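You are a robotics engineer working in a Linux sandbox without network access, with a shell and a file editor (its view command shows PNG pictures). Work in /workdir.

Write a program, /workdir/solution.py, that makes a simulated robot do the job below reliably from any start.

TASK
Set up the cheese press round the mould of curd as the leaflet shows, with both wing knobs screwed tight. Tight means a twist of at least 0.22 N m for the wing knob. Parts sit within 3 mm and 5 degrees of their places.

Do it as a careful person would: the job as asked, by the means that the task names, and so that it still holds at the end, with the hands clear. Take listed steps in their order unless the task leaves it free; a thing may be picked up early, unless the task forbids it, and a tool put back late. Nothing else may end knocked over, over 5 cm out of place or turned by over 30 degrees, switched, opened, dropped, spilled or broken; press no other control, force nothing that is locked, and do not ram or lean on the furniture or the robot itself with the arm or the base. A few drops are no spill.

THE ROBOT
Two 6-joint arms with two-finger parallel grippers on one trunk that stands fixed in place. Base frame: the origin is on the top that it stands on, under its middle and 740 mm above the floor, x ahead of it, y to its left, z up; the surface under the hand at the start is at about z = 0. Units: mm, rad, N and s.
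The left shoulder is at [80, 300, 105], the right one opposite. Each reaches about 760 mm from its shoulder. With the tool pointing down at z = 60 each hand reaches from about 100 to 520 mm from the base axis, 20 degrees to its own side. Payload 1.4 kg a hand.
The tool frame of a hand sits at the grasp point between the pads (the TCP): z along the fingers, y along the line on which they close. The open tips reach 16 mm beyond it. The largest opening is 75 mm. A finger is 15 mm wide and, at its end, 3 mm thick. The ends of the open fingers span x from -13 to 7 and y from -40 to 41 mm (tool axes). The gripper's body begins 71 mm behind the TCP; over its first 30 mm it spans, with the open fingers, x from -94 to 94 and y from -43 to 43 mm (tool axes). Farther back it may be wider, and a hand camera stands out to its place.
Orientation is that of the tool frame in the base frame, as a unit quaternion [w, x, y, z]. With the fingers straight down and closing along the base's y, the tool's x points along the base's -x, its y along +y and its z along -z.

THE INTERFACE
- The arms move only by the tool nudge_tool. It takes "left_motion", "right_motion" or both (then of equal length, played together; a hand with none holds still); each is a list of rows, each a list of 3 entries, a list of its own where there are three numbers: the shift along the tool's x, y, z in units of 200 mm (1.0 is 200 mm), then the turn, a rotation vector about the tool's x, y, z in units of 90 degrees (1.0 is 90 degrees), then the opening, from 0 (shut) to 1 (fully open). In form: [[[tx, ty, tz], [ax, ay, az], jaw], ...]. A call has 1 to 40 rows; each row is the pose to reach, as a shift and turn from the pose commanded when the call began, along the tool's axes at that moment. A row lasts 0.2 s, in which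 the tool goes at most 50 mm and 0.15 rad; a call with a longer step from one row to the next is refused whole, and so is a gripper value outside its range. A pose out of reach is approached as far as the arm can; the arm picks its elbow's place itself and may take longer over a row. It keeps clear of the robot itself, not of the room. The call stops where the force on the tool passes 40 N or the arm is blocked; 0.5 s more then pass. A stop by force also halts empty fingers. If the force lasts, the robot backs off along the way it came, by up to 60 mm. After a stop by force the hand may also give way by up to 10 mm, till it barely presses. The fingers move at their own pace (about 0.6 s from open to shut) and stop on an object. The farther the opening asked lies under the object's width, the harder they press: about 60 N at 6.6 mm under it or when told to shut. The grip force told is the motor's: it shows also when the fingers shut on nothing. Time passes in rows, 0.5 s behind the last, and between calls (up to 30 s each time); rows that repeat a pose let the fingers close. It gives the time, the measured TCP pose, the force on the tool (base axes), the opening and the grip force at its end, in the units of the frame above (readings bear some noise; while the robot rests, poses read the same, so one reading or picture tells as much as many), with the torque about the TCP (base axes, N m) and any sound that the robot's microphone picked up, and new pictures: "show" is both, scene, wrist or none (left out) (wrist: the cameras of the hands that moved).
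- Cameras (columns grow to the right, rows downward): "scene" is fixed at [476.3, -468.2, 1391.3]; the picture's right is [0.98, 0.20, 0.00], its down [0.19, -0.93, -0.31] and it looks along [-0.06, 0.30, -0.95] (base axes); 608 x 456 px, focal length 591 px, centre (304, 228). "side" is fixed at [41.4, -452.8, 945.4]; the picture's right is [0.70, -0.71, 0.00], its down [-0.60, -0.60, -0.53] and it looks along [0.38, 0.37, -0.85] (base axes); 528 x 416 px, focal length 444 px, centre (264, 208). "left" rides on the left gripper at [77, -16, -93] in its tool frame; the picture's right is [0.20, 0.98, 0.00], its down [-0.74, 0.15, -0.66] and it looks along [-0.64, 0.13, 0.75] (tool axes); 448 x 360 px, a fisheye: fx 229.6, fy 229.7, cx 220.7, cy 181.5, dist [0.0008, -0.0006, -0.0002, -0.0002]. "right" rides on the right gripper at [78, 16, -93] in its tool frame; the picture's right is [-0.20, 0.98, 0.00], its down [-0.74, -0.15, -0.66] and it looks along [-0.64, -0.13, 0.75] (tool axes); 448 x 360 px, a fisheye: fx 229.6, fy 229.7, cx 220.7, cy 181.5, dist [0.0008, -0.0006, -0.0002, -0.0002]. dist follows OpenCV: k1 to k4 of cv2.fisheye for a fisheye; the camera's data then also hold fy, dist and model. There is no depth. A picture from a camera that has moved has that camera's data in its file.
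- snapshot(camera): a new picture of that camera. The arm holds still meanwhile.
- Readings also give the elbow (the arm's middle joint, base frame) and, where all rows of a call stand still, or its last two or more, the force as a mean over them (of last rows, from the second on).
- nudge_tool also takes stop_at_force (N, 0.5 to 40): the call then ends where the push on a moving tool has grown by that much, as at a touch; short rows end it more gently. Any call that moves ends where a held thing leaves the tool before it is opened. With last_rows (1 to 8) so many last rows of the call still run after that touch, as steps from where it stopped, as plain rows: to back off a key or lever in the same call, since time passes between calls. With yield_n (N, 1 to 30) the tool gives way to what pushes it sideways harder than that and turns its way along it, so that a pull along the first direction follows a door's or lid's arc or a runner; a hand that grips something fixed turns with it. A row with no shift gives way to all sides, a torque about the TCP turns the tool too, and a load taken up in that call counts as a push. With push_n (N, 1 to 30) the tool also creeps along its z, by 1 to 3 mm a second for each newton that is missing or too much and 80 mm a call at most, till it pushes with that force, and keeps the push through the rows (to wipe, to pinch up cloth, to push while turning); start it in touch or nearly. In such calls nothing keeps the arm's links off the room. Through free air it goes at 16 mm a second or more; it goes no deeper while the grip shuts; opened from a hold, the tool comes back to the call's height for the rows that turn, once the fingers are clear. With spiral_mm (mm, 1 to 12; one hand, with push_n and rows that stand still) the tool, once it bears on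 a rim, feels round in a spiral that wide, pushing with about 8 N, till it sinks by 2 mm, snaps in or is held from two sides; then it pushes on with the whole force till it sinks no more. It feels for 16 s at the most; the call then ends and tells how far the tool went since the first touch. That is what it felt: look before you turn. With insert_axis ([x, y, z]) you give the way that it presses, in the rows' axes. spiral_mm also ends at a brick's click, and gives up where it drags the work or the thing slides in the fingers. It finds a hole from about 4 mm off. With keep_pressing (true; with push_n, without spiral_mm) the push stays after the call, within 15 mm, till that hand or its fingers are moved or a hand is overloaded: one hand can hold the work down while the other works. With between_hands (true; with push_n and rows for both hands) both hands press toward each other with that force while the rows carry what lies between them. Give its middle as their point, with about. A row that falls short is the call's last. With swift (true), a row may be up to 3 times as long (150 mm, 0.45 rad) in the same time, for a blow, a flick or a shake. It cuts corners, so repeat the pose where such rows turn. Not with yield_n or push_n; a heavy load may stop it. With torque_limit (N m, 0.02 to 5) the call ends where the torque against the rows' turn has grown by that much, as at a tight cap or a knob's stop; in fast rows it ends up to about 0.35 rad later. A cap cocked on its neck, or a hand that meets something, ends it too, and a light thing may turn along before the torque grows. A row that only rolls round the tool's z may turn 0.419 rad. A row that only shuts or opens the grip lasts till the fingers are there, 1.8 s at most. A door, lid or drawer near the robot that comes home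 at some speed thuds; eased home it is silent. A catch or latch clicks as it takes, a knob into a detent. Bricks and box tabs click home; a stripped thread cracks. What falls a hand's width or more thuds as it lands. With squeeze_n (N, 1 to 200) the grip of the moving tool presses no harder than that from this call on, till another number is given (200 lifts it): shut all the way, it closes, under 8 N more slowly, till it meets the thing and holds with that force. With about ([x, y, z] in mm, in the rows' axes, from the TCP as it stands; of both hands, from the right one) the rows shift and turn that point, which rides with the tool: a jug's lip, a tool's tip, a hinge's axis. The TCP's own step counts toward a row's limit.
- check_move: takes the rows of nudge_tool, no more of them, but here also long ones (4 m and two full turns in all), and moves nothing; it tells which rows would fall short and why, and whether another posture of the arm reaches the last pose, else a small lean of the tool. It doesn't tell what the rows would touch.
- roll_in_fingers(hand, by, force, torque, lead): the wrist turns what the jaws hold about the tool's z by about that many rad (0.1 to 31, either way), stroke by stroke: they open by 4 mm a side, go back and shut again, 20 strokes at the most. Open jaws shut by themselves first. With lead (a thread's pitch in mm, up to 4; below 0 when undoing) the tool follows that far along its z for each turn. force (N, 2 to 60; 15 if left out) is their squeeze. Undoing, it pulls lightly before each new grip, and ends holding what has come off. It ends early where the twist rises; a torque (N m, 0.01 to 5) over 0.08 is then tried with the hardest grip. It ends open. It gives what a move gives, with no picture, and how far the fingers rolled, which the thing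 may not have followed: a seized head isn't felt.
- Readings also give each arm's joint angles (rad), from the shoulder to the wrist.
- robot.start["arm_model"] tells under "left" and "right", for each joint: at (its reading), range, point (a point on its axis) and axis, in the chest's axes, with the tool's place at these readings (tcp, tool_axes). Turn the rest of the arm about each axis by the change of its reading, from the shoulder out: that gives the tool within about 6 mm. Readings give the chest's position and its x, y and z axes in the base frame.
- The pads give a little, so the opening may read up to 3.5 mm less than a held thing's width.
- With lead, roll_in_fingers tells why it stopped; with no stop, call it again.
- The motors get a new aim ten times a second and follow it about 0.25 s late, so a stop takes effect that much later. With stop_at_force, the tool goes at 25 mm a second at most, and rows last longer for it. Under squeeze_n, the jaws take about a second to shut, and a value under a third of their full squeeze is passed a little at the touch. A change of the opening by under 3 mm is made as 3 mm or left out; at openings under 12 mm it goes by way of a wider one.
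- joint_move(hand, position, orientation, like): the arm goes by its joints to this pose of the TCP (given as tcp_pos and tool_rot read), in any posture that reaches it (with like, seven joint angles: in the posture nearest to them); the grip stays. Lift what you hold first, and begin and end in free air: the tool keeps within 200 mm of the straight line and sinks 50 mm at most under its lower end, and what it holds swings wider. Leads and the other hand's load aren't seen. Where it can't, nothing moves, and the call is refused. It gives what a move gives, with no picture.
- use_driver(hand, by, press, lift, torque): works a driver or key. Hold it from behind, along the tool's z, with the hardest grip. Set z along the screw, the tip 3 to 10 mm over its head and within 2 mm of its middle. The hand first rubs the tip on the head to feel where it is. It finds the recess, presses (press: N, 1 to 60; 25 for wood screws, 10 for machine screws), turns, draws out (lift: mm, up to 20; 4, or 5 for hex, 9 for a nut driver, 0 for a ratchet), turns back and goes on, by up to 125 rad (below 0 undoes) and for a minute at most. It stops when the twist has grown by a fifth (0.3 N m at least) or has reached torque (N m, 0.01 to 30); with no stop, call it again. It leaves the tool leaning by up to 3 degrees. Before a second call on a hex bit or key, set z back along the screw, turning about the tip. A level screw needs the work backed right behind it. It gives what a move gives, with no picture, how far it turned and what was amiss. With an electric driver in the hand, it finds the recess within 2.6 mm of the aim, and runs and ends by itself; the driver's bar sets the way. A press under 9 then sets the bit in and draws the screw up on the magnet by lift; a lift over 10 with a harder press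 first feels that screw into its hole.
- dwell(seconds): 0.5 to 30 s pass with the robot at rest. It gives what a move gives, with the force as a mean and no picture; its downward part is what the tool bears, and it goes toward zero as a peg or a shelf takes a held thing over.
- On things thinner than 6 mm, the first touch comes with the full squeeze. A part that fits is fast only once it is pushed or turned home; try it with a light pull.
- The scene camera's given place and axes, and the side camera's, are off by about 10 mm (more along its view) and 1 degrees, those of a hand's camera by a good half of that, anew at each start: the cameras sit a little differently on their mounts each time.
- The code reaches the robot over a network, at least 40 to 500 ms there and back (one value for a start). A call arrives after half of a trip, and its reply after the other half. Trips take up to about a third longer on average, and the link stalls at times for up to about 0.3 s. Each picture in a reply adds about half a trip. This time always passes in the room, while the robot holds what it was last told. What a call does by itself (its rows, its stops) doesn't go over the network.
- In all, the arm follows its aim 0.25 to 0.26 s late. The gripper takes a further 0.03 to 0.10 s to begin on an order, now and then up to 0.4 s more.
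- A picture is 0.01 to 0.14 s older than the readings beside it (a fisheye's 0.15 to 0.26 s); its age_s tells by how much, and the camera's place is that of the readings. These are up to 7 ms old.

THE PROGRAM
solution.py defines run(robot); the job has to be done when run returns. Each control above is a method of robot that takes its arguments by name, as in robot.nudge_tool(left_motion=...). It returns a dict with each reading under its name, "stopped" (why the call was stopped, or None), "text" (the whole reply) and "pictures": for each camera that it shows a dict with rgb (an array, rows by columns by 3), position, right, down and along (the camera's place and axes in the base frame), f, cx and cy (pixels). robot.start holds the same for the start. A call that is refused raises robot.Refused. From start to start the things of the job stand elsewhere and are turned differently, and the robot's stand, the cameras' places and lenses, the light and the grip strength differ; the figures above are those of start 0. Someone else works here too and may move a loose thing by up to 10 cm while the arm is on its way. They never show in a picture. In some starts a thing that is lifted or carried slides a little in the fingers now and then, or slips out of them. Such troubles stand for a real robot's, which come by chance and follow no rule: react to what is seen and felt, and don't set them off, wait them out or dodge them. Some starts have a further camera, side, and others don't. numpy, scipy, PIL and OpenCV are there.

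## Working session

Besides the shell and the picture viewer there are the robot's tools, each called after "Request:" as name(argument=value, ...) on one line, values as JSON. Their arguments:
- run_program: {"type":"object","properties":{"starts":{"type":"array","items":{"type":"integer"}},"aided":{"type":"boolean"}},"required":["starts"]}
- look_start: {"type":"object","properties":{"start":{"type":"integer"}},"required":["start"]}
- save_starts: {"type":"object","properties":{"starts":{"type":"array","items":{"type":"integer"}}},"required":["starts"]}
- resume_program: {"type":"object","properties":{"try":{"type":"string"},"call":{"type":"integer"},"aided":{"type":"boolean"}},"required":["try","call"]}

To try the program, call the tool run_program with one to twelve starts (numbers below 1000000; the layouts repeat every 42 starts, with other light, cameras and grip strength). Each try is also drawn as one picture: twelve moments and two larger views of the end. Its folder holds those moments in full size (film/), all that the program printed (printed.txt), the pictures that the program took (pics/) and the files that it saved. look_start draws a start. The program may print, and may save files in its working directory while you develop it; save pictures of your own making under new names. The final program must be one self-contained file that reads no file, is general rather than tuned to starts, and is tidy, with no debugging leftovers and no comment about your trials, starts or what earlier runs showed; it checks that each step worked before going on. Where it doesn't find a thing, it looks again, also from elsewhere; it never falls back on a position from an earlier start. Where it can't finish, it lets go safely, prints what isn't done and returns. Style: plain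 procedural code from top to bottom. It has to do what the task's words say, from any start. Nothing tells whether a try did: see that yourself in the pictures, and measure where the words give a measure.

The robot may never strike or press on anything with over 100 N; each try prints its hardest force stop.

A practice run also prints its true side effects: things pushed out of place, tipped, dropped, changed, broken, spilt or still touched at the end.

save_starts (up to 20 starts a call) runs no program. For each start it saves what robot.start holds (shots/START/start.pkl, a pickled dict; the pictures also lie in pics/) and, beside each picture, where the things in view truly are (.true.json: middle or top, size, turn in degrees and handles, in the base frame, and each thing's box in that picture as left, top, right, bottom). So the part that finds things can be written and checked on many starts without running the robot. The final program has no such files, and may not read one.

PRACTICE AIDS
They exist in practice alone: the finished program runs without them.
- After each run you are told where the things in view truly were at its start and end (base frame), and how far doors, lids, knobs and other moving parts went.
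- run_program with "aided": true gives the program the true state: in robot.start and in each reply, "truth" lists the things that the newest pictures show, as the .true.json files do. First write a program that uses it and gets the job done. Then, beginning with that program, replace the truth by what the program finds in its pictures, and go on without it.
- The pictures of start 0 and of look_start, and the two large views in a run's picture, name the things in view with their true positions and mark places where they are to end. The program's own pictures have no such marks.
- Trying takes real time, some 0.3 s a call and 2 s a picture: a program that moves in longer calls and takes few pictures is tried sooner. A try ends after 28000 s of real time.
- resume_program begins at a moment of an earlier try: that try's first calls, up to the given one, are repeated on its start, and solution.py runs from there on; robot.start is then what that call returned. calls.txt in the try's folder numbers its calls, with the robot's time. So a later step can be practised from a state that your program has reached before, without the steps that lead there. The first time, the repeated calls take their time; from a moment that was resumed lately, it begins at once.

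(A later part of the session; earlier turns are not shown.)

Request:
resume_program(try="022_start4", call=595, aided=true)

```text
start 4: the program ran to its end; ended at 1143 s after 92 calls; force stops 0; side effects: none; picture: runs/027_start4/film.png
truly, at the start (base frame, mm): cheese press base middle [549.0, 174.0, 112.0], turned 176.0 degrees; whey dish middle [269.0, 391.0, 11.0], turned -16.0 degrees; curd mould middle [108.0, -139.0, 36.0], turned 45.0 degrees; follower disc middle [377.0, -104.0, 23.0], turned 28.0 degrees; pusher block middle [441.0, 33.0, 13.0], turned 0.0 degrees; wooden pressing bar middle [248.0, 87.0, 24.0], turned -83.0 degrees; gauge pin middle [456.0, 354.0, 53.0], turned -90.0 degrees; press spring middle [395.0, 363.0, 29.0], turned -23.0 degrees; press spring middle [520.0, 436.0, 19.0], turned 107.0 degrees; metal cross bar middle [313.0, 94.0, 19.0], turned -83.0 degrees; nylon washer middle [399.0, 503.0, 23.0], turned -90.0 degrees; nylon washer middle [399.0, 453.0, 23.0], turned -90.0 degrees; wing knob middle [127.0, 30.0, 10.0], turned 57.0 degrees; wing knob middle [403.0, -303.0, 10.0], turned 147.0 degrees; leaflet middle [638.0, -222.0, 133.0], turned -84.0 degrees; peg board middle [427.0, 429.0, 18.0], turned -90.0 degrees
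truly, at the end (base frame, mm): cheese press base middle [546.0, 171.0, 112.0], turned 174.0 degrees; whey dish middle [545.0, 163.0, 41.0], turned -7.0 degrees; curd mould middle [546.0, 171.0, 70.0], turned 97.0 degrees; follower disc middle [545.0, 172.0, 101.0], turned -7.0 degrees; pusher block middle [546.0, 172.0, 128.0], turned 38.0 degrees; wooden pressing bar middle [546.0, 171.0, 150.0], turned -6.0 degrees; gauge pin middle [456.0, 354.0, 53.0], turned -90.0 degrees; press spring middle [451.0, 182.0, 179.0], turned -47.0 degrees; press spring middle [640.0, 160.0, 179.0], turned 83.0 degrees; metal cross bar middle [545.0, 171.0, 203.0], turned -6.0 degrees; nylon washer middle [452.0, 182.0, 210.0], turned -120.0 degrees; nylon washer middle [641.0, 160.0, 210.0], turned -148.0 degrees; wing knob middle [452.0, 182.0, 225.0], turned 29.0 degrees; wing knob middle [640.0, 160.0, 229.0], turned 4.0 degrees; peg board middle [428.0, 429.0, 18.0], turned -90.0 degrees; bar rest middle [280.0, 90.0, 7.0], turned -83.0 degrees
resumed /workdir/runs/022_start4/ck/595.pkl 0.016547183867395877
```

```bash
cd /workdir && cat runs/027_start4/log.txt | cut -c1-220 | grep -v " b base";  grep " b base" runs/027_start4/log.txt | cut -c15- | uniq -c
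```

```text
[595 916s] ===== knob 1 checkpoint 595
[596 924s] ===== knob 2 checkpoint 596
[596 924s] plan knob 2 right cost 4.7 tilt 105 [ -0.   -11.05  12.08] None
[598 931s] look 150 right 6 {'knob 2': 0.65, 'dish': 0.37}
[600 934s] look 151 right 7 {'knob 2': 0.49}
[603 939s] closed knob 2 47.2 [-0.95 -0.51 -0.29]
[604 941s] lifted knob 2 47.2 bias [-0.01 -0.1  -0.29  0.16 -0.1   0.06]
[605 941s] look 152 right 7 {'knob 2': 0.47}
[605 941s] place knob 2 cost 2.22 drop 0.0
[607 948s] look 153 right 2 {'knob 2': 0.47}
[609 950s] look 154 right 3 {'knob 2': 0.53}
[612 953s] lined up 5.1 [[1.6, -0.4, 0.4]]
[613 953s] look 155 right 3 {'knob 2': 0.5}
[616 957s] lined up 3.3 [[0.5, -0.5, 2.2]]
[617 957s] look 156 right 3 {'knob 2': 0.48}
[620 961s] lined up 2.0 [[0.2, -1.0, 6.8]]
[624 966s] sunk [[-0.4, -0.9, -1.4]] [2.1, 1.5, 0.9]
[625 971s] sunk [[-1.9, -1.4, -5.0]] [-1.9, -3.6, 2.0]
[626 972s] pulled [-0.67 -1.45 11.68]
[627 972s] look 157 right 3 {'spring 2': 0.38, 'knob 2': 0.43}
[627 972s]     pull base [546.0, 171.0, 112.0] [0.0, 224.0] 174.0 0
[627 972s]     pull knob [452.0, 182.0, 225.0] [213.0, 237.0] 29.0 0
[627 972s]     pull knob [639.0, 159.0, 246.0] [234.0, 259.0] 145.0 3
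[629 977s] turn -9.284918196379943
[630 978s] pulled [ 0.29 -1.34  2.76]
[631 978s] look 158 right 4 {'knob 2': 0.49}
[631 978s]     pull base [546.0, 171.0, 112.0] [0.0, 224.0] 174.0 0
[631 978s]     pull knob [452.0, 182.0, 225.0] [213.0, 237.0] 29.0 0
[631 978s]     pull knob [640.0, 160.0, 232.0] [220.0, 244.0] 136.0 0
[636 984s] look 159 right 4 {'knob 2': 0.56}
[636 984s]     free base [546.0, 171.0, 112.0] [0.0, 224.0] 174.0 0
[636 984s]     free knob [452.0, 182.0, 225.0] [213.0, 237.0] 29.0 0
[636 984s]     free knob [640.0, 160.0, 232.0] [220.0, 244.0] 136.0 0
[636 984s] ===== knob 2 checkpoint 636
[636 984s] left [[-0.02  0.56  0.82]
 [ 0.58  0.68 -0.45]
 [-0.81  0.47 -0.34]]
[639 1000s] look 160 left 5 {'knob 2': 0.47, 'washer 2': 0.37}
[641 1006s] look 161 left 5 {'knob 2': 0.56, 'washer 2': 0.28}
[641 1006s]     b knob [452.0, 182.0, 225.0] [213.0, 237.0] 29.0 0
[641 1006s]     b knob [640.0, 160.0, 232.0] [220.0, 244.0] 94.0 0
[641 1006s] bat 0 from 17 to 57 z 221.66 gap 7.81
[643 1011s] look 162 left 5 {'knob 2': 0.62}
[643 1011s]     b knob [452.0, 182.0, 225.0] [213.0, 237.0] 29.0 0
[643 1011s]     b knob [640.0, 160.0, 232.0] [220.0, 244.0] 11.0 0
[643 1011s] bat 1 from 57 to 140 z 221.45 gap 7.71
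[645 1017s] look 163 left 5 {'knob 2': 0.36, 'washer 2': 0.32}
[645 1017s]     b knob [452.0, 182.0, 225.0] [213.0, 237.0] 29.0 0
[645 1017s]     b knob [640.0, 160.0, 232.0] [220.0, 244.0] 4.0 0
[645 1017s] bat 0 from -40 to 61 z 221.24 gap 7.46
[647 1023s] look 164 left 5 {'knob 2': 0.6, 'washer 2': 0.25}
[647 1023s]     b knob [452.0, 182.0, 225.0] [213.0, 237.0] 29.0 0
[647 1023s]     b knob [640.0, 160.0, 232.0] [220.0, 244.0] 0.0 0
[647 1023s] bat 1 from 61 to 151 z 221.16 gap 7.38
[649 1029s] look 165 left 5 {'knob 2': 0.55, 'washer 2': 0.27}
[649 1029s]     b knob [452.0, 182.0, 225.0] [213.0, 237.0] 29.0 0
[649 1029s]     b knob [640.0, 160.0, 231.0] [219.0, 243.0] -68.0 0
[649 1029s] bat 0 from -29 to 41 z 221.0 gap 7.2
[651 1034s] look 166 left 5 {'knob 2': 0.13}
[651 1034s]     b knob [452.0, 182.0, 225.0] [213.0, 237.0] 29.0 0
[651 1034s]     b knob [640.0, 160.0, 231.0] [219.0, 243.0] -89.0 0
[651 1034s] bat 1 from 41 to 150 z 220.63 gap 6.9
[653 1041s] look 167 left 5 {'knob 2': 0.58, 'washer 2': 0.32}
[653 1041s]     b knob [452.0, 182.0, 225.0] [213.0, 237.0] 29.0 0
[653 1041s]     b knob [640.0, 160.0, 231.0] [219.0, 243.0] -91.0 0
[653 1041s] bat 0 from -30 to 62 z 220.72 gap 7.0
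[655 1046s] look 168 left 5 {'knob 2': 0.6, 'washer 2': 0.29}
[655 1046s]     b knob [452.0, 182.0, 225.0] [213.0, 237.0] 29.0 0
[655 1046s]     b knob [640.0, 160.0, 231.0] [219.0, 243.0] -168.0 0
[655 1046s] bat 1 from 62 to 140 z 220.66 gap 6.93
[657 1053s] look 169 left 5 {'knob 2': 0.35, 'washer 2': 0.23}
[657 1053s]     b knob [452.0, 182.0, 225.0] [213.0, 237.0] 29.0 0
[657 1053s]     b knob [640.0, 160.0, 231.0] [219.0, 243.0] -176.0 0
[657 1053s] bat 0 from -40 to 62 z 220.55 gap 6.82
[659 1058s] look 170 left 5 {'knob 2': 0.59, 'washer 2': 0.34}
[659 1058s]     b knob [452.0, 182.0, 225.0] [213.0, 237.0] 29.0 0
[659 1058s]     b knob [640.0, 160.0, 231.0] [219.0, 243.0] -178.0 0
[659 1058s] bat 1 from 62 to 149 z 220.69 gap 7.01
[661 1065s] look 171 left 5 {'knob 2': 0.37, 'washer 2': 0.4}
[661 1065s]     b knob [452.0, 182.0, 225.0] [213.0, 237.0] 29.0 0
[661 1065s]     b knob [640.0, 160.0, 231.0] [219.0, 243.0] 132.0 0
[661 1065s] bat 0 from -31 to 35 z 220.52 gap 6.82
[663 1071s] look 172 left 5 {'knob 2': 0.58, 'washer 2': 0.34}
[663 1071s]     b knob [452.0, 182.0, 225.0] [213.0, 237.0] 29.0 0
[663 1071s]     b knob [640.0, 160.0, 231.0] [219.0, 243.0] 90.0 0
[663 1071s] bat 0 from 35 to 62 z 220.46 gap 6.76
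[665 1076s] look 173 left 5 {'knob 2': 0.63, 'washer 2': 0.17}
[665 1076s]     b knob [452.0, 182.0, 225.0] [213.0, 237.0] 29.0 0
[665 1076s]     b knob [640.0, 160.0, 230.0] [218.0, 242.0] 11.0 0
[665 1076s] bat 1 from 62 to 141 z 220.21 gap 6.52
[667 1083s] look 174 left 5 {'knob 2': 0.36, 'washer 2': 0.27}
[667 1083s]     b knob [452.0, 182.0, 225.0] [213.0, 237.0] 29.0 0
[667 1083s]     b knob [640.0, 160.0, 230.0] [218.0, 242.0] 5.0 0
[667 1083s] bat 0 from -39 to 63 z 220.08 gap 6.38
[669 1088s] look 175 left 5 {'knob 2': 0.62, 'washer 2': 0.25}
[669 1088s]     b knob [452.0, 182.0, 225.0] [213.0, 237.0] 29.0 0
[669 1088s]     b knob [640.0, 160.0, 230.0] [218.0, 242.0] 1.0 0
[669 1088s] bat 1 from 63 to 150 z 220.07 gap 6.38
[671 1095s] look 176 left 5 {'knob 2': 0.37, 'washer 2': 0.36}
[671 1095s]     b knob [452.0, 182.0, 225.0] [213.0, 237.0] 29.0 0
[671 1095s]     b knob [640.0, 160.0, 230.0] [218.0, 242.0] -48.0 0
[671 1095s] bat 0 from -30 to 33 z 219.73 gap 6.02
[673 1101s] look 177 left 5 {'knob 2': 0.6, 'washer 2': 0.21}
[673 1101s]     b knob [452.0, 182.0, 225.0] [213.0, 237.0] 29.0 0
[673 1101s]     b knob [640.0, 160.0, 230.0] [218.0, 242.0] -93.0 0
[673 1101s] bat 0 from 33 to 65 z 219.76 gap 6.06
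[675 1106s] look 178 left 5 {'knob 2': 0.6, 'washer 2': 0.18}
[675 1106s]     b knob [452.0, 182.0, 225.0] [213.0, 237.0] 29.0 0
[675 1106s]     b knob [640.0, 160.0, 230.0] [218.0, 242.0] -169.0 0
[675 1106s] bat 1 from 65 to 142 z 219.48 gap 5.77
[677 1113s] look 179 left 5 {'knob 2': 0.37, 'washer 2': 0.31}
[677 1113s]     b knob [452.0, 182.0, 225.0] [213.0, 237.0] 29.0 0
[677 1113s]     b knob [640.0, 160.0, 230.0] [218.0, 242.0] -176.0 0
[677 1113s] bat 0 from -38 to 63 z 219.29 gap 5.57
[679 1118s] look 180 left 5 {'knob 2': 0.58, 'washer 2': 0.26}
[679 1118s]     b knob [452.0, 182.0, 225.0] [213.0, 237.0] 29.0 0
[679 1118s]     b knob [640.0, 160.0, 230.0] [218.0, 242.0] -179.0 0
[679 1118s] bat 1 from 63 to 151 z 219.32 gap 5.6
[681 1124s] look 181 left 5 {'knob 2': 0.55, 'washer 2': 0.23}
[681 1124s]     b knob [452.0, 182.0, 225.0] [213.0, 237.0] 29.0 0
[681 1124s]     b knob [640.0, 160.0, 229.0] [217.0, 241.0] 115.0 0
[681 1124s] bat 0 from -29 to 39 z 219.15 gap 5.43
[683 1131s] look 182 left 5 {'knob 2': 0.59, 'washer 2': 0.32}
[683 1131s]     b knob [452.0, 182.0, 225.0] [213.0, 237.0] 29.0 0
[683 1131s]     b knob [640.0, 160.0, 229.0] [217.0, 241.0] 90.0 0
[683 1131s] bat 0 from 39 to 62 z 219.18 gap 5.46
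[685 1136s] look 183 left 5 {'knob 2': 0.65, 'washer 2': 0.36}
[685 1136s]     b knob [452.0, 182.0, 225.0] [213.0, 237.0] 29.0 0
[685 1136s]     b knob [640.0, 160.0, 229.0] [217.0, 241.0] 11.0 0
[685 1136s] bat 1 from 62 to 141 z 219.01 gap 5.29
[687 1143s] look 184 left 5 {'knob 2': 0.35, 'washer 2': 0.24}
[687 1143s]     b knob [452.0, 182.0, 225.0] [213.0, 237.0] 29.0 0
[687 1143s]     b knob [640.0, 160.0, 229.0] [217.0, 241.0] 4.0 0
[687 1143s] bat 0 from -39 to 62 z 218.88 gap 5.15
[687 1143s] ===== knob 2 checkpoint 687
     24   b base [546.0, 171.0, 112.0] [0.0, 224.0] 174.0 0
```

```bash
cd /workdir; ls; wc -l src/*
```

```text
D.json
__pycache__
build.py
dev.py
dv.py
fit1.pkl
fit1.py
fit1b.pkl
fit2.py
fit3.py
fit4.pkl
fit4.py
fit5.pkl
fit5.py
hand.npy
kin0.py
mont.py
p1.txt
p2.txt
pics
plantest.py
resume.txt
rp.py
runs
setd.py
shots
show.py
solution.py
src
start0
t1.py
t10.py
t2.py
t3.py
t4.pkl
t4.py
t5.py
t6.py
t7.py
t8.py
t9.py
truth.py
up.py
v
   161 src/a_math.py
   100 src/b_shapes.py
    49 src/c_models.py
   308 src/d_vision.py
    68 src/dev0.py
    19 src/e1.py
    43 src/e2.py
    29 src/e3.py
    34 src/e4.py
    27 src/e5.py
    27 src/e6.py
    22 src/e7.py
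    19 src/e8.py
   176 src/e_hand.py
   200 src/f_motion.py
    13 src/g_rest.py
   136 src/h_look.py
   155 src/i_grasp.py
   208 src/j_steps.py
    84 src/k.py
   134 src/k_knobs.py
    42 src/x_dev.py
    52 src/y_run.py
   120 src/z_dev.py
  2226 total
```

```bash
cd /workdir; cat src/a_math.py src/b_shapes.py src/c_models.py
```

```text
"""Sets up the cheese press: dish, mould, follower, block, wooden bar, springs, metal bar, washers, knobs and pin.

Every part has a small solid model. One Kalman filter holds the poses of the parts, the cameras and both hands, and is
corrected by fitting the models' edges to the pictures. The same models serve to choose grasps and collision-free paths.
Lengths are in mm and angles in rad.
"""
import itertools
from types import SimpleNamespace as Record

import cv2
import numpy as np
from scipy.ndimage import minimum_filter1d
from scipy.spatial import ConvexHull
from scipy.spatial.transform import Rotation

cv2.setNumThreads(1)
DEG = np.pi / 180
UP = np.array([0.0, 0.0, 1.0])


# ---------------------------------------------------------------- poses

def rot(vector):
    return cv2.Rodrigues(np.asarray(vector, float))[0]


def rotvec(R):
    return Rotation.from_matrix(R).as_rotvec()


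def rx(angle):
    return rot([angle, 0, 0])


def ry(angle):
    return rot([0, angle, 0])


def rz(angle):
    return rot([0, 0, angle])


def pose(R=None, p=(0, 0, 0)):
    T = np.eye(4)
    if R is not None:
        T[:3, :3] = R
    T[:3, 3] = p
    return T


def shift(x, y, z):
    return pose(p=(x, y, z))


def inv(T):
    return pose(T[:3, :3].T, -T[:3, :3].T @ T[:3, 3])


def apply(T, points):
    return points @ T[:3, :3].T + T[:3, 3]


def norm(vectors):
    return np.sqrt((np.asarray(vectors) ** 2).sum(-1))


def unit(vectors):
    vectors = np.asarray(vectors, float)
    return vectors / np.maximum(norm(vectors), 1e-9)[..., None]


def wrap(angle, period=2 * np.pi):
    return (angle + period / 2) % period - period / 2


def heading(vector):
    return np.arctan2(vector[1], vector[0])


def angle_between(a, b):
    return np.arccos(np.clip(unit(a) @ unit(b), -1, 1))


def turn_onto(a, b):
    """The smallest rotation that takes direction a to direction b."""
    return rot(unit(np.cross(a, b)) * angle_between(a, b))


def blend(A, B, t):
    return pose(A[:3, :3] @ rot(t * rotvec(A[:3, :3].T @ B[:3, :3])), A[:3, 3] + t * (B[:3, 3] - A[:3, 3]))


# ---------------------------------------------------------------- arm kinematics

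SIDE = {"left": 1.0, "right": -1.0}
OTHER = {"left": "right", "right": "left"}
JOINT_LOW = np.array([-2.583, -1.535, 0.035, -1.535, 0.035, -2.059])
JOINT_HIGH = np.array([3.019, 2.059, 3.054, 1.535, 3.106, 2.059])
UPPER_ARM, FOREARM, FOREARM_BEND, WRIST = 264.0, np.hypot(245.0, 60.0), np.arctan2(60.0, 245.0), 74.0
WRIST_TO_TCP = np.array([44.0, 0.0, 166.4])
DOWN = np.diag([-1.0, 1.0, -1.0])


def arm_foot(hand):
    return np.array([60.0, 300.0 * SIDE[hand], 0.0])


def arm_points(hand, q):
    """Shoulder, elbow, first and second wrist joint, and the tool pose, for joint angles of shape (..., 6)."""
    s, q = SIDE[hand], np.moveaxis(np.asarray(q, float), -1, 0)[..., None]
    out = np.cos(q[0]) * [1, 0, 0] - s * np.sin(q[0]) * [0, 1, 0]
    side = np.cross(UP, out)
    pitch, lean, roll = q[1] + q[2] + q[3], s * (q[4] - np.pi / 2), s * q[5]
    along = [out * np.sin(a) + UP * np.cos(a) for a in (q[1], q[1] + q[2] - FOREARM_BEND, pitch)]
    shoulder = arm_foot(hand) + 20 * out + 105 * UP
    elbow = shoulder + UPPER_ARM * along[0]
    knuckle = elbow + FOREARM * along[1]
    wrist = knuckle + WRIST * along[2]
    z = along[2] * np.cos(lean) + side * np.sin(lean)
    x0 = np.cross(side, along[2])
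    x = x0 * np.cos(roll) - np.cross(z, x0) * np.sin(roll)
    T = np.zeros(z.shape[:-1] + (4, 4))
    T[..., :3, :3] = np.stack([x, np.cross(z, x), z], -1)
    T[..., :3, 3], T[..., 3, 3] = wrist + T[..., :3, :3] @ WRIST_TO_TCP, 1
    return shoulder, elbow, knuckle, wrist, T


def fk(hand, q):
    return arm_points(hand, q)[-1]


def ik(hand, T):
    """Joint angles for tool poses of shape (..., 4, 4); NaN where the arm is too short."""
    s, R = SIDE[hand], T[..., :3, :3]
    w = T[..., :3, 3] - R @ WRIST_TO_TCP - arm_foot(hand) - 105 * UP
    yaw = np.arctan2(w[..., 1], w[..., 0])
    c, n = np.cos(yaw)[..., None], np.sin(yaw)[..., None]
    out, side, up = c * R[..., 0, :] + n * R[..., 1, :], c * R[..., 1, :] - n * R[..., 0, :], R[..., 2, :]
    lean = np.arcsin(np.clip(side[..., 2], -1, 1))
    pitch = np.pi - np.arctan2(out[..., 2], -up[..., 2])
    roll = np.arctan2(-side[..., 0], side[..., 1])
    r = np.hypot(w[..., 0], w[..., 1]) - 20 - WRIST * np.sin(pitch)
    z = w[..., 2] - WRIST * np.cos(pitch)
    with np.errstate(invalid="ignore"):
        bend = np.arccos((r * r + z * z - UPPER_ARM ** 2 - FOREARM ** 2) / (2 * UPPER_ARM * FOREARM))
    q1 = np.arctan2(r, z) - np.arctan2(FOREARM * np.sin(bend), UPPER_ARM + FOREARM * np.cos(bend))
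    q2 = bend + FOREARM_BEND
    return np.stack([-s * yaw, q1, q2, pitch - q1 - q2, np.pi / 2 + s * lean, s * roll], -1)


def joint_room(q):
    """How far the nearest joint is from its end; an elbow that is nearly straight or nearly shut counts as an end."""
    elbow = np.minimum(0.5 * (q[..., 2] - FOREARM_BEND - 0.45), 2.72 - q[..., 2])
    room = np.minimum(np.minimum(q - JOINT_LOW, JOINT_HIGH - q).min(-1), elbow)
    return np.nan_to_num(room, nan=-1.0)


def arm_jacobian(hand, q):
    """Shift and turn of the tool, in its own axes, for each joint."""
    steps = inv(fk(hand, q)) @ fk(hand, q + 1e-4 * np.eye(6))
    return np.vstack([steps[:, :3, 3].T, steps[:, 2, 1], steps[:, 0, 2], steps[:, 1, 0]]) / 1e-4


# ---------------------------------------------------------------- solid models
# A piece is a pair: its solids, and its edges as rows of (point, direction, radius, weight). An edge with a radius is the
# outline of a round wire about that point, and so depends on where the camera is.

EDGE_STEP = 1.5


def edge_rows(points, directions, radius=0.0, weight=1.0):
    n = len(points)
    return np.column_stack([points, unit(np.broadcast_to(directions, (n, 3))), np.broadcast_to(radius, n), np.full(n, weight)])


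def line(a, b, radius=(0.0, 0.0), weight=1.0):
    a, b = np.asarray(a, float), np.asarray(b, float)
    n = max(1, int(norm(b - a) / EDGE_STEP))
    t = (np.arange(n) + 0.5) / n
    return edge_rows(a + t[:, None] * (b - a), b - a, radius[0] + t * (radius[1] - radius[0]), weight)


def circle(r, z, x=0.0, y=0.0, radius=0.0, weight=1.0):
    a = np.linspace(0, 2 * np.pi, max(12, int(2 * np.pi * r / EDGE_STEP)), endpoint=False)
    points = np.column_stack([x + r * np.cos(a), y + r * np.sin(a), np.full(len(a), z)])
    return edge_rows(points, np.column_stack([-np.sin(a), np.cos(a), 0 * a]), radius, weight)


def drawn(*edges):
    return [], list(edges)


def hoop(r, z, thickness, weight=1.0):
    return drawn(circle(r, z, radius=thickness / 2, weight=weight), circle(r, z, radius=-thickness / 2, weight=weight))


def tube(r, z0, z1, bore=0.0, x=0.0, y=0.0, top=None, weights=(1.0, 1.0, 1.0)):
    """An upright cylinder, cone or pipe; the weights are those of its foot, its sides and its top."""
    top = r if top is None else top
    edges = [circle(r, z0, x, y, weight=weights[0]), circle(top, z1, x, y, weight=weights[2])]
    edges += [line((x, y, z0), (x, y, z1), (s * r, s * top), weights[1]) for s in (-1, 1)]
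    if bore:
        edges += [circle(bore, z0, x, y, weight=weights[0]), circle(bore + top - r, z1, x, y, weight=weights[2])]
    solid = Record(planes=None, x=x, y=y, r=min(r, top), wide=max(r, top), bore=bore, z0=z0, z1=z1,
                   corners=np.vstack([edges[0][::4, :3], edges[1][::4, :3]]))
    return [solid], edges


def hull(corners, weight=1.0):
    corners = np.array(corners, float)
    planes = ConvexHull(corners).equations
    planes = planes[np.unique(planes.round(3) + 0.0, axis=0, return_index=True)[1]]
    lies_on, edges = np.abs(corners @ planes[:, :3].T + planes[:, 3]) < 1e-3, []
    for i, j in zip(*np.triu_indices(len(corners), 1)):
        normals = planes[lies_on[i] & lies_on[j], :3]
        if len(normals) > 1 and (normals @ normals.T).min() < 0.97:
            edges.append(line(corners[i], corners[j], weight=weight))
    return [Record(planes=planes, corners=corners)], edges


def box(xs, ys, zs, weight=1.0):
    return hull([(x, y, z) for x in xs for y in ys for z in zs], weight)


def model(*pieces):
    solids = [solid for piece in pieces for solid in piece[0]]
    edges = np.vstack([edge for piece in pieces for edge in piece[1]])
    corners = np.vstack([solid.corners for solid in solids])
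    middle = (corners.min(0) + corners.max(0)) / 2
    return Record(solids=solids, edges=edges[edges[:, 7] > 0], corners=corners, middle=middle,
                  radius=norm(corners - middle).max() + 1)


def solid_distance(solid, p):
    """Distance from points to a solid, below zero inside; somewhat too small off a hull's corners."""
    if solid.planes is not None:
        return (p @ solid.planes[:, :3].T + solid.planes[:, 3]).max(-1)
    r = np.hypot(p[..., 0] - solid.x, p[..., 1] - solid.y)
    radial = np.maximum(r - solid.wide, solid.bore - r) if solid.bore else r - solid.wide
    axial = np.maximum(solid.z0 - p[..., 2], p[..., 2] - solid.z1)
    return np.hypot(np.maximum(radial, 0), np.maximum(axial, 0)) + np.minimum(np.maximum(radial, axial), 0)


def length_inside(solid, eye, points):
    """How far each line of sight from the eye to the points runs inside a solid."""
    ray = points - eye + 1e-7
    if solid.planes is not None:
        rate = ray @ solid.planes[:, :3].T
        t = -(solid.planes[:, :3] @ eye + solid.planes[:, 3]) / (rate + 1e-12)
        enter, leave = np.where(rate < 0, t, 0).max(1), np.where(rate >= 0, t, 1).min(1)
        return np.maximum(np.minimum(leave, 1) - np.maximum(enter, 0), 0) * norm(ray)
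    ta, tb = (solid.z0 - eye[2]) / ray[:, 2], (solid.z1 - eye[2]) / ray[:, 2]
    enter, leave = np.maximum(np.minimum(ta, tb), 0), np.minimum(np.maximum(ta, tb), 1)
    off = eye[:2] - (solid.x, solid.y)
    a = (ray[:, :2] ** 2).sum(1)
    nearest = -(ray[:, :2] @ off) / a
    total = 0
    for r, sign in ((solid.r - 0.3, 1), (solid.bore + 0.3, -1))[:2 if solid.bore else 1]:
        half = np.sqrt(np.maximum(nearest ** 2 - (off @ off - r * r) / a, 0))
        total = total + sign * np.maximum(np.minimum(leave, nearest + half) - np.maximum(enter, nearest - half), 0)
    return total * norm(ray)


D = dict(bh=30.0, bz0=6.5, ringR=63.9, ringz=34.1, ringt=4.4, rodr=3.8, colr=7.0, colz=36.3, rodtop=223.5,
         dishb=58.0, disht=60.0, dishh=20.4, dishw=3.2, iringR=48.4, iringz=6.5, iringt=5.7, spw=10.6, spz=16.7,
         mr=45.4, mh=72.0, mw=3.7, curd=45.0, fr=41.7, fh=7.5, fbr=21.3, fbh=36.0, fpr=6.0, fph=45.0,
         kr=28.0, kh=25.6, kb=7.5, wy=16.0, wh=18.2, whole=4.8, my=14.2, mz=9.5, mhole=4.7, mmid=5.3,
         sr=10.4, sh=37.8, sb=4.6, war=13.4, wah=4.5, wab=5.0, pr=5.1, phr=8.7, phz=69.0, ph=85.0,
         hubr=8.5, hubh=14.0, hubb=4.0, wt=2.6, w0=7.0, w1=24.0, wz0=2.0, wz1=10.5, wz2=23.5, wz3=23.8,
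         pbh=9.7, sockr=11.8, sockx=75.0, socky=28.6, restx=54.0, resty=54.0, restw=6.5, resth=13.5, restc=8.0)
ROD_X = 95.0
FINGER = np.array([  # z, then the front and back x, then the inner and outer y
    (16, 5.1, -5.4, 0.15, 2.55), (13, 5.0, -8.3, 0.1, 3.15), (0, 5.0, -20, 0.3, 5.2), (-20, 5.2, -38, 1.5, 10.65),
    (-38, 5.15, -55.2, 2.65, 18.5), (-52, 4.7, -91, 3.6, 24.7), (-62, 4, -91, 4.6, 25.1)])


def finger(side):
    rings = [[(x, side * y, z) for x in (front, back) for y in (inner, outer)] for z, front, back, inner, outer in FINGER]
    ridges = [line(a, b) for k in range(5) for a, b in list(zip(rings[k], rings[k + 1]))[:4 if k < 4 else 2]]
    end = [line(rings[0][i], rings[0][j]) for i, j in ((0, 1), (1, 3), (3, 2), (2, 0))]
    return model(drawn(*ridges, *end), *[hull(sum(rings[i:j + 1], []), 0) for i, j in ((0, 2), (2, 3), (3, 4), (4, 6))])


def build_models(D):
    d = Record(**D)
    rods = [piece for x in (-ROD_X, ROD_X) for piece in (tube(d.rodr, d.bh, d.rodtop, x=x, weights=(0, 1, 1)), tube(d.colr, d.bh, d.colz, x=x, weights=(.5, .5, .5)))]
    wing = [(d.w0, d.wz0), (d.w0, d.wz2), (d.w1, d.wz3), (d.w1, d.wz1), (d.w0 + 2, d.wz0)]
    return dict(
        base=model(box((-125, 125), (-75, 75), (d.bz0, d.bh), 0.6), hoop(d.ringR, d.ringz, d.ringt), *rods),
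        dish=model(tube(d.dishb, 0, d.dishh, d.dishb - d.dishw, top=d.disht), tube(d.dishb - 1, 0, 4, weights=(0, 0, 0)), hoop(d.iringR, d.iringz, d.iringt, 0.5),
                   box((-d.spw, d.spw), (-76, -59), (d.spz, d.dishh))),
        mould=model(tube(d.mr, 0, d.mh, d.mr - d.mw), tube(d.mr - d.mw, 0, d.curd, weights=(0, 0, 0.3))),
        follower=model(tube(d.fr, 0, d.fh), tube(d.fbr, d.fh, d.fbh), tube(d.fpr, d.fbh, d.fph, weights=(.5, .5, .5))),
        block=model(tube(d.kr, 0, d.kh, d.kb)),
        wooden_bar=model(box((-115, 115), (-d.wy, d.wy), (0, d.wh)), drawn(*[circle(d.whole, z, x) for x in (-ROD_X, ROD_X) for z in (0, d.wh)])),
        metal_bar=model(box((-115, 115), (-d.my, d.my), (0, d.mz)), drawn(*[circle(r, z, x) for x, r in ((-ROD_X, d.mhole), (0, d.mmid), (ROD_X, d.mhole)) for z in (0, d.mz)])),
        spring=model(tube(d.sr, 0, d.sh, d.sb)),
        washer=model(tube(d.war, 0, d.wah, d.wab)),
        pin=model(tube(d.pr, 0, d.phz), tube(d.phr, d.phz, d.ph)),
        knob=model(tube(d.hubr, 0, d.hubh, d.hubb), *[hull([(s * x, y, z) for x, z in wing for y in (-d.wt, d.wt)]) for s in (-1, 1)]),
        board=model(box((-100, 100), (-55, 55), (0, d.pbh)), tube(d.sockr, d.pbh, 35, 5.5, d.sockx, d.socky)),
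        rest=model(*[box((x - d.restw, x + d.restw), (-d.resty, d.resty), (0, d.resth)) for x in (-d.restx, d.restx)], box((-d.restx, d.restx), (-d.restc, d.restc), (0, 5))),
        leaflet=model(hull([(x, y, z) for x in (-210, 210) for y, z in ((-96, 0), (96, 0), (0, 265))])),
        finger_a=finger(1),
        finger_b=finger(-1),
        palm=model(box((-96, 4), (-44, 44), (-82, -62.5), 0), tube(28, -190, -82, x=-44, weights=(0, 0, 0))),
    )


MODELS = build_models(D)
```

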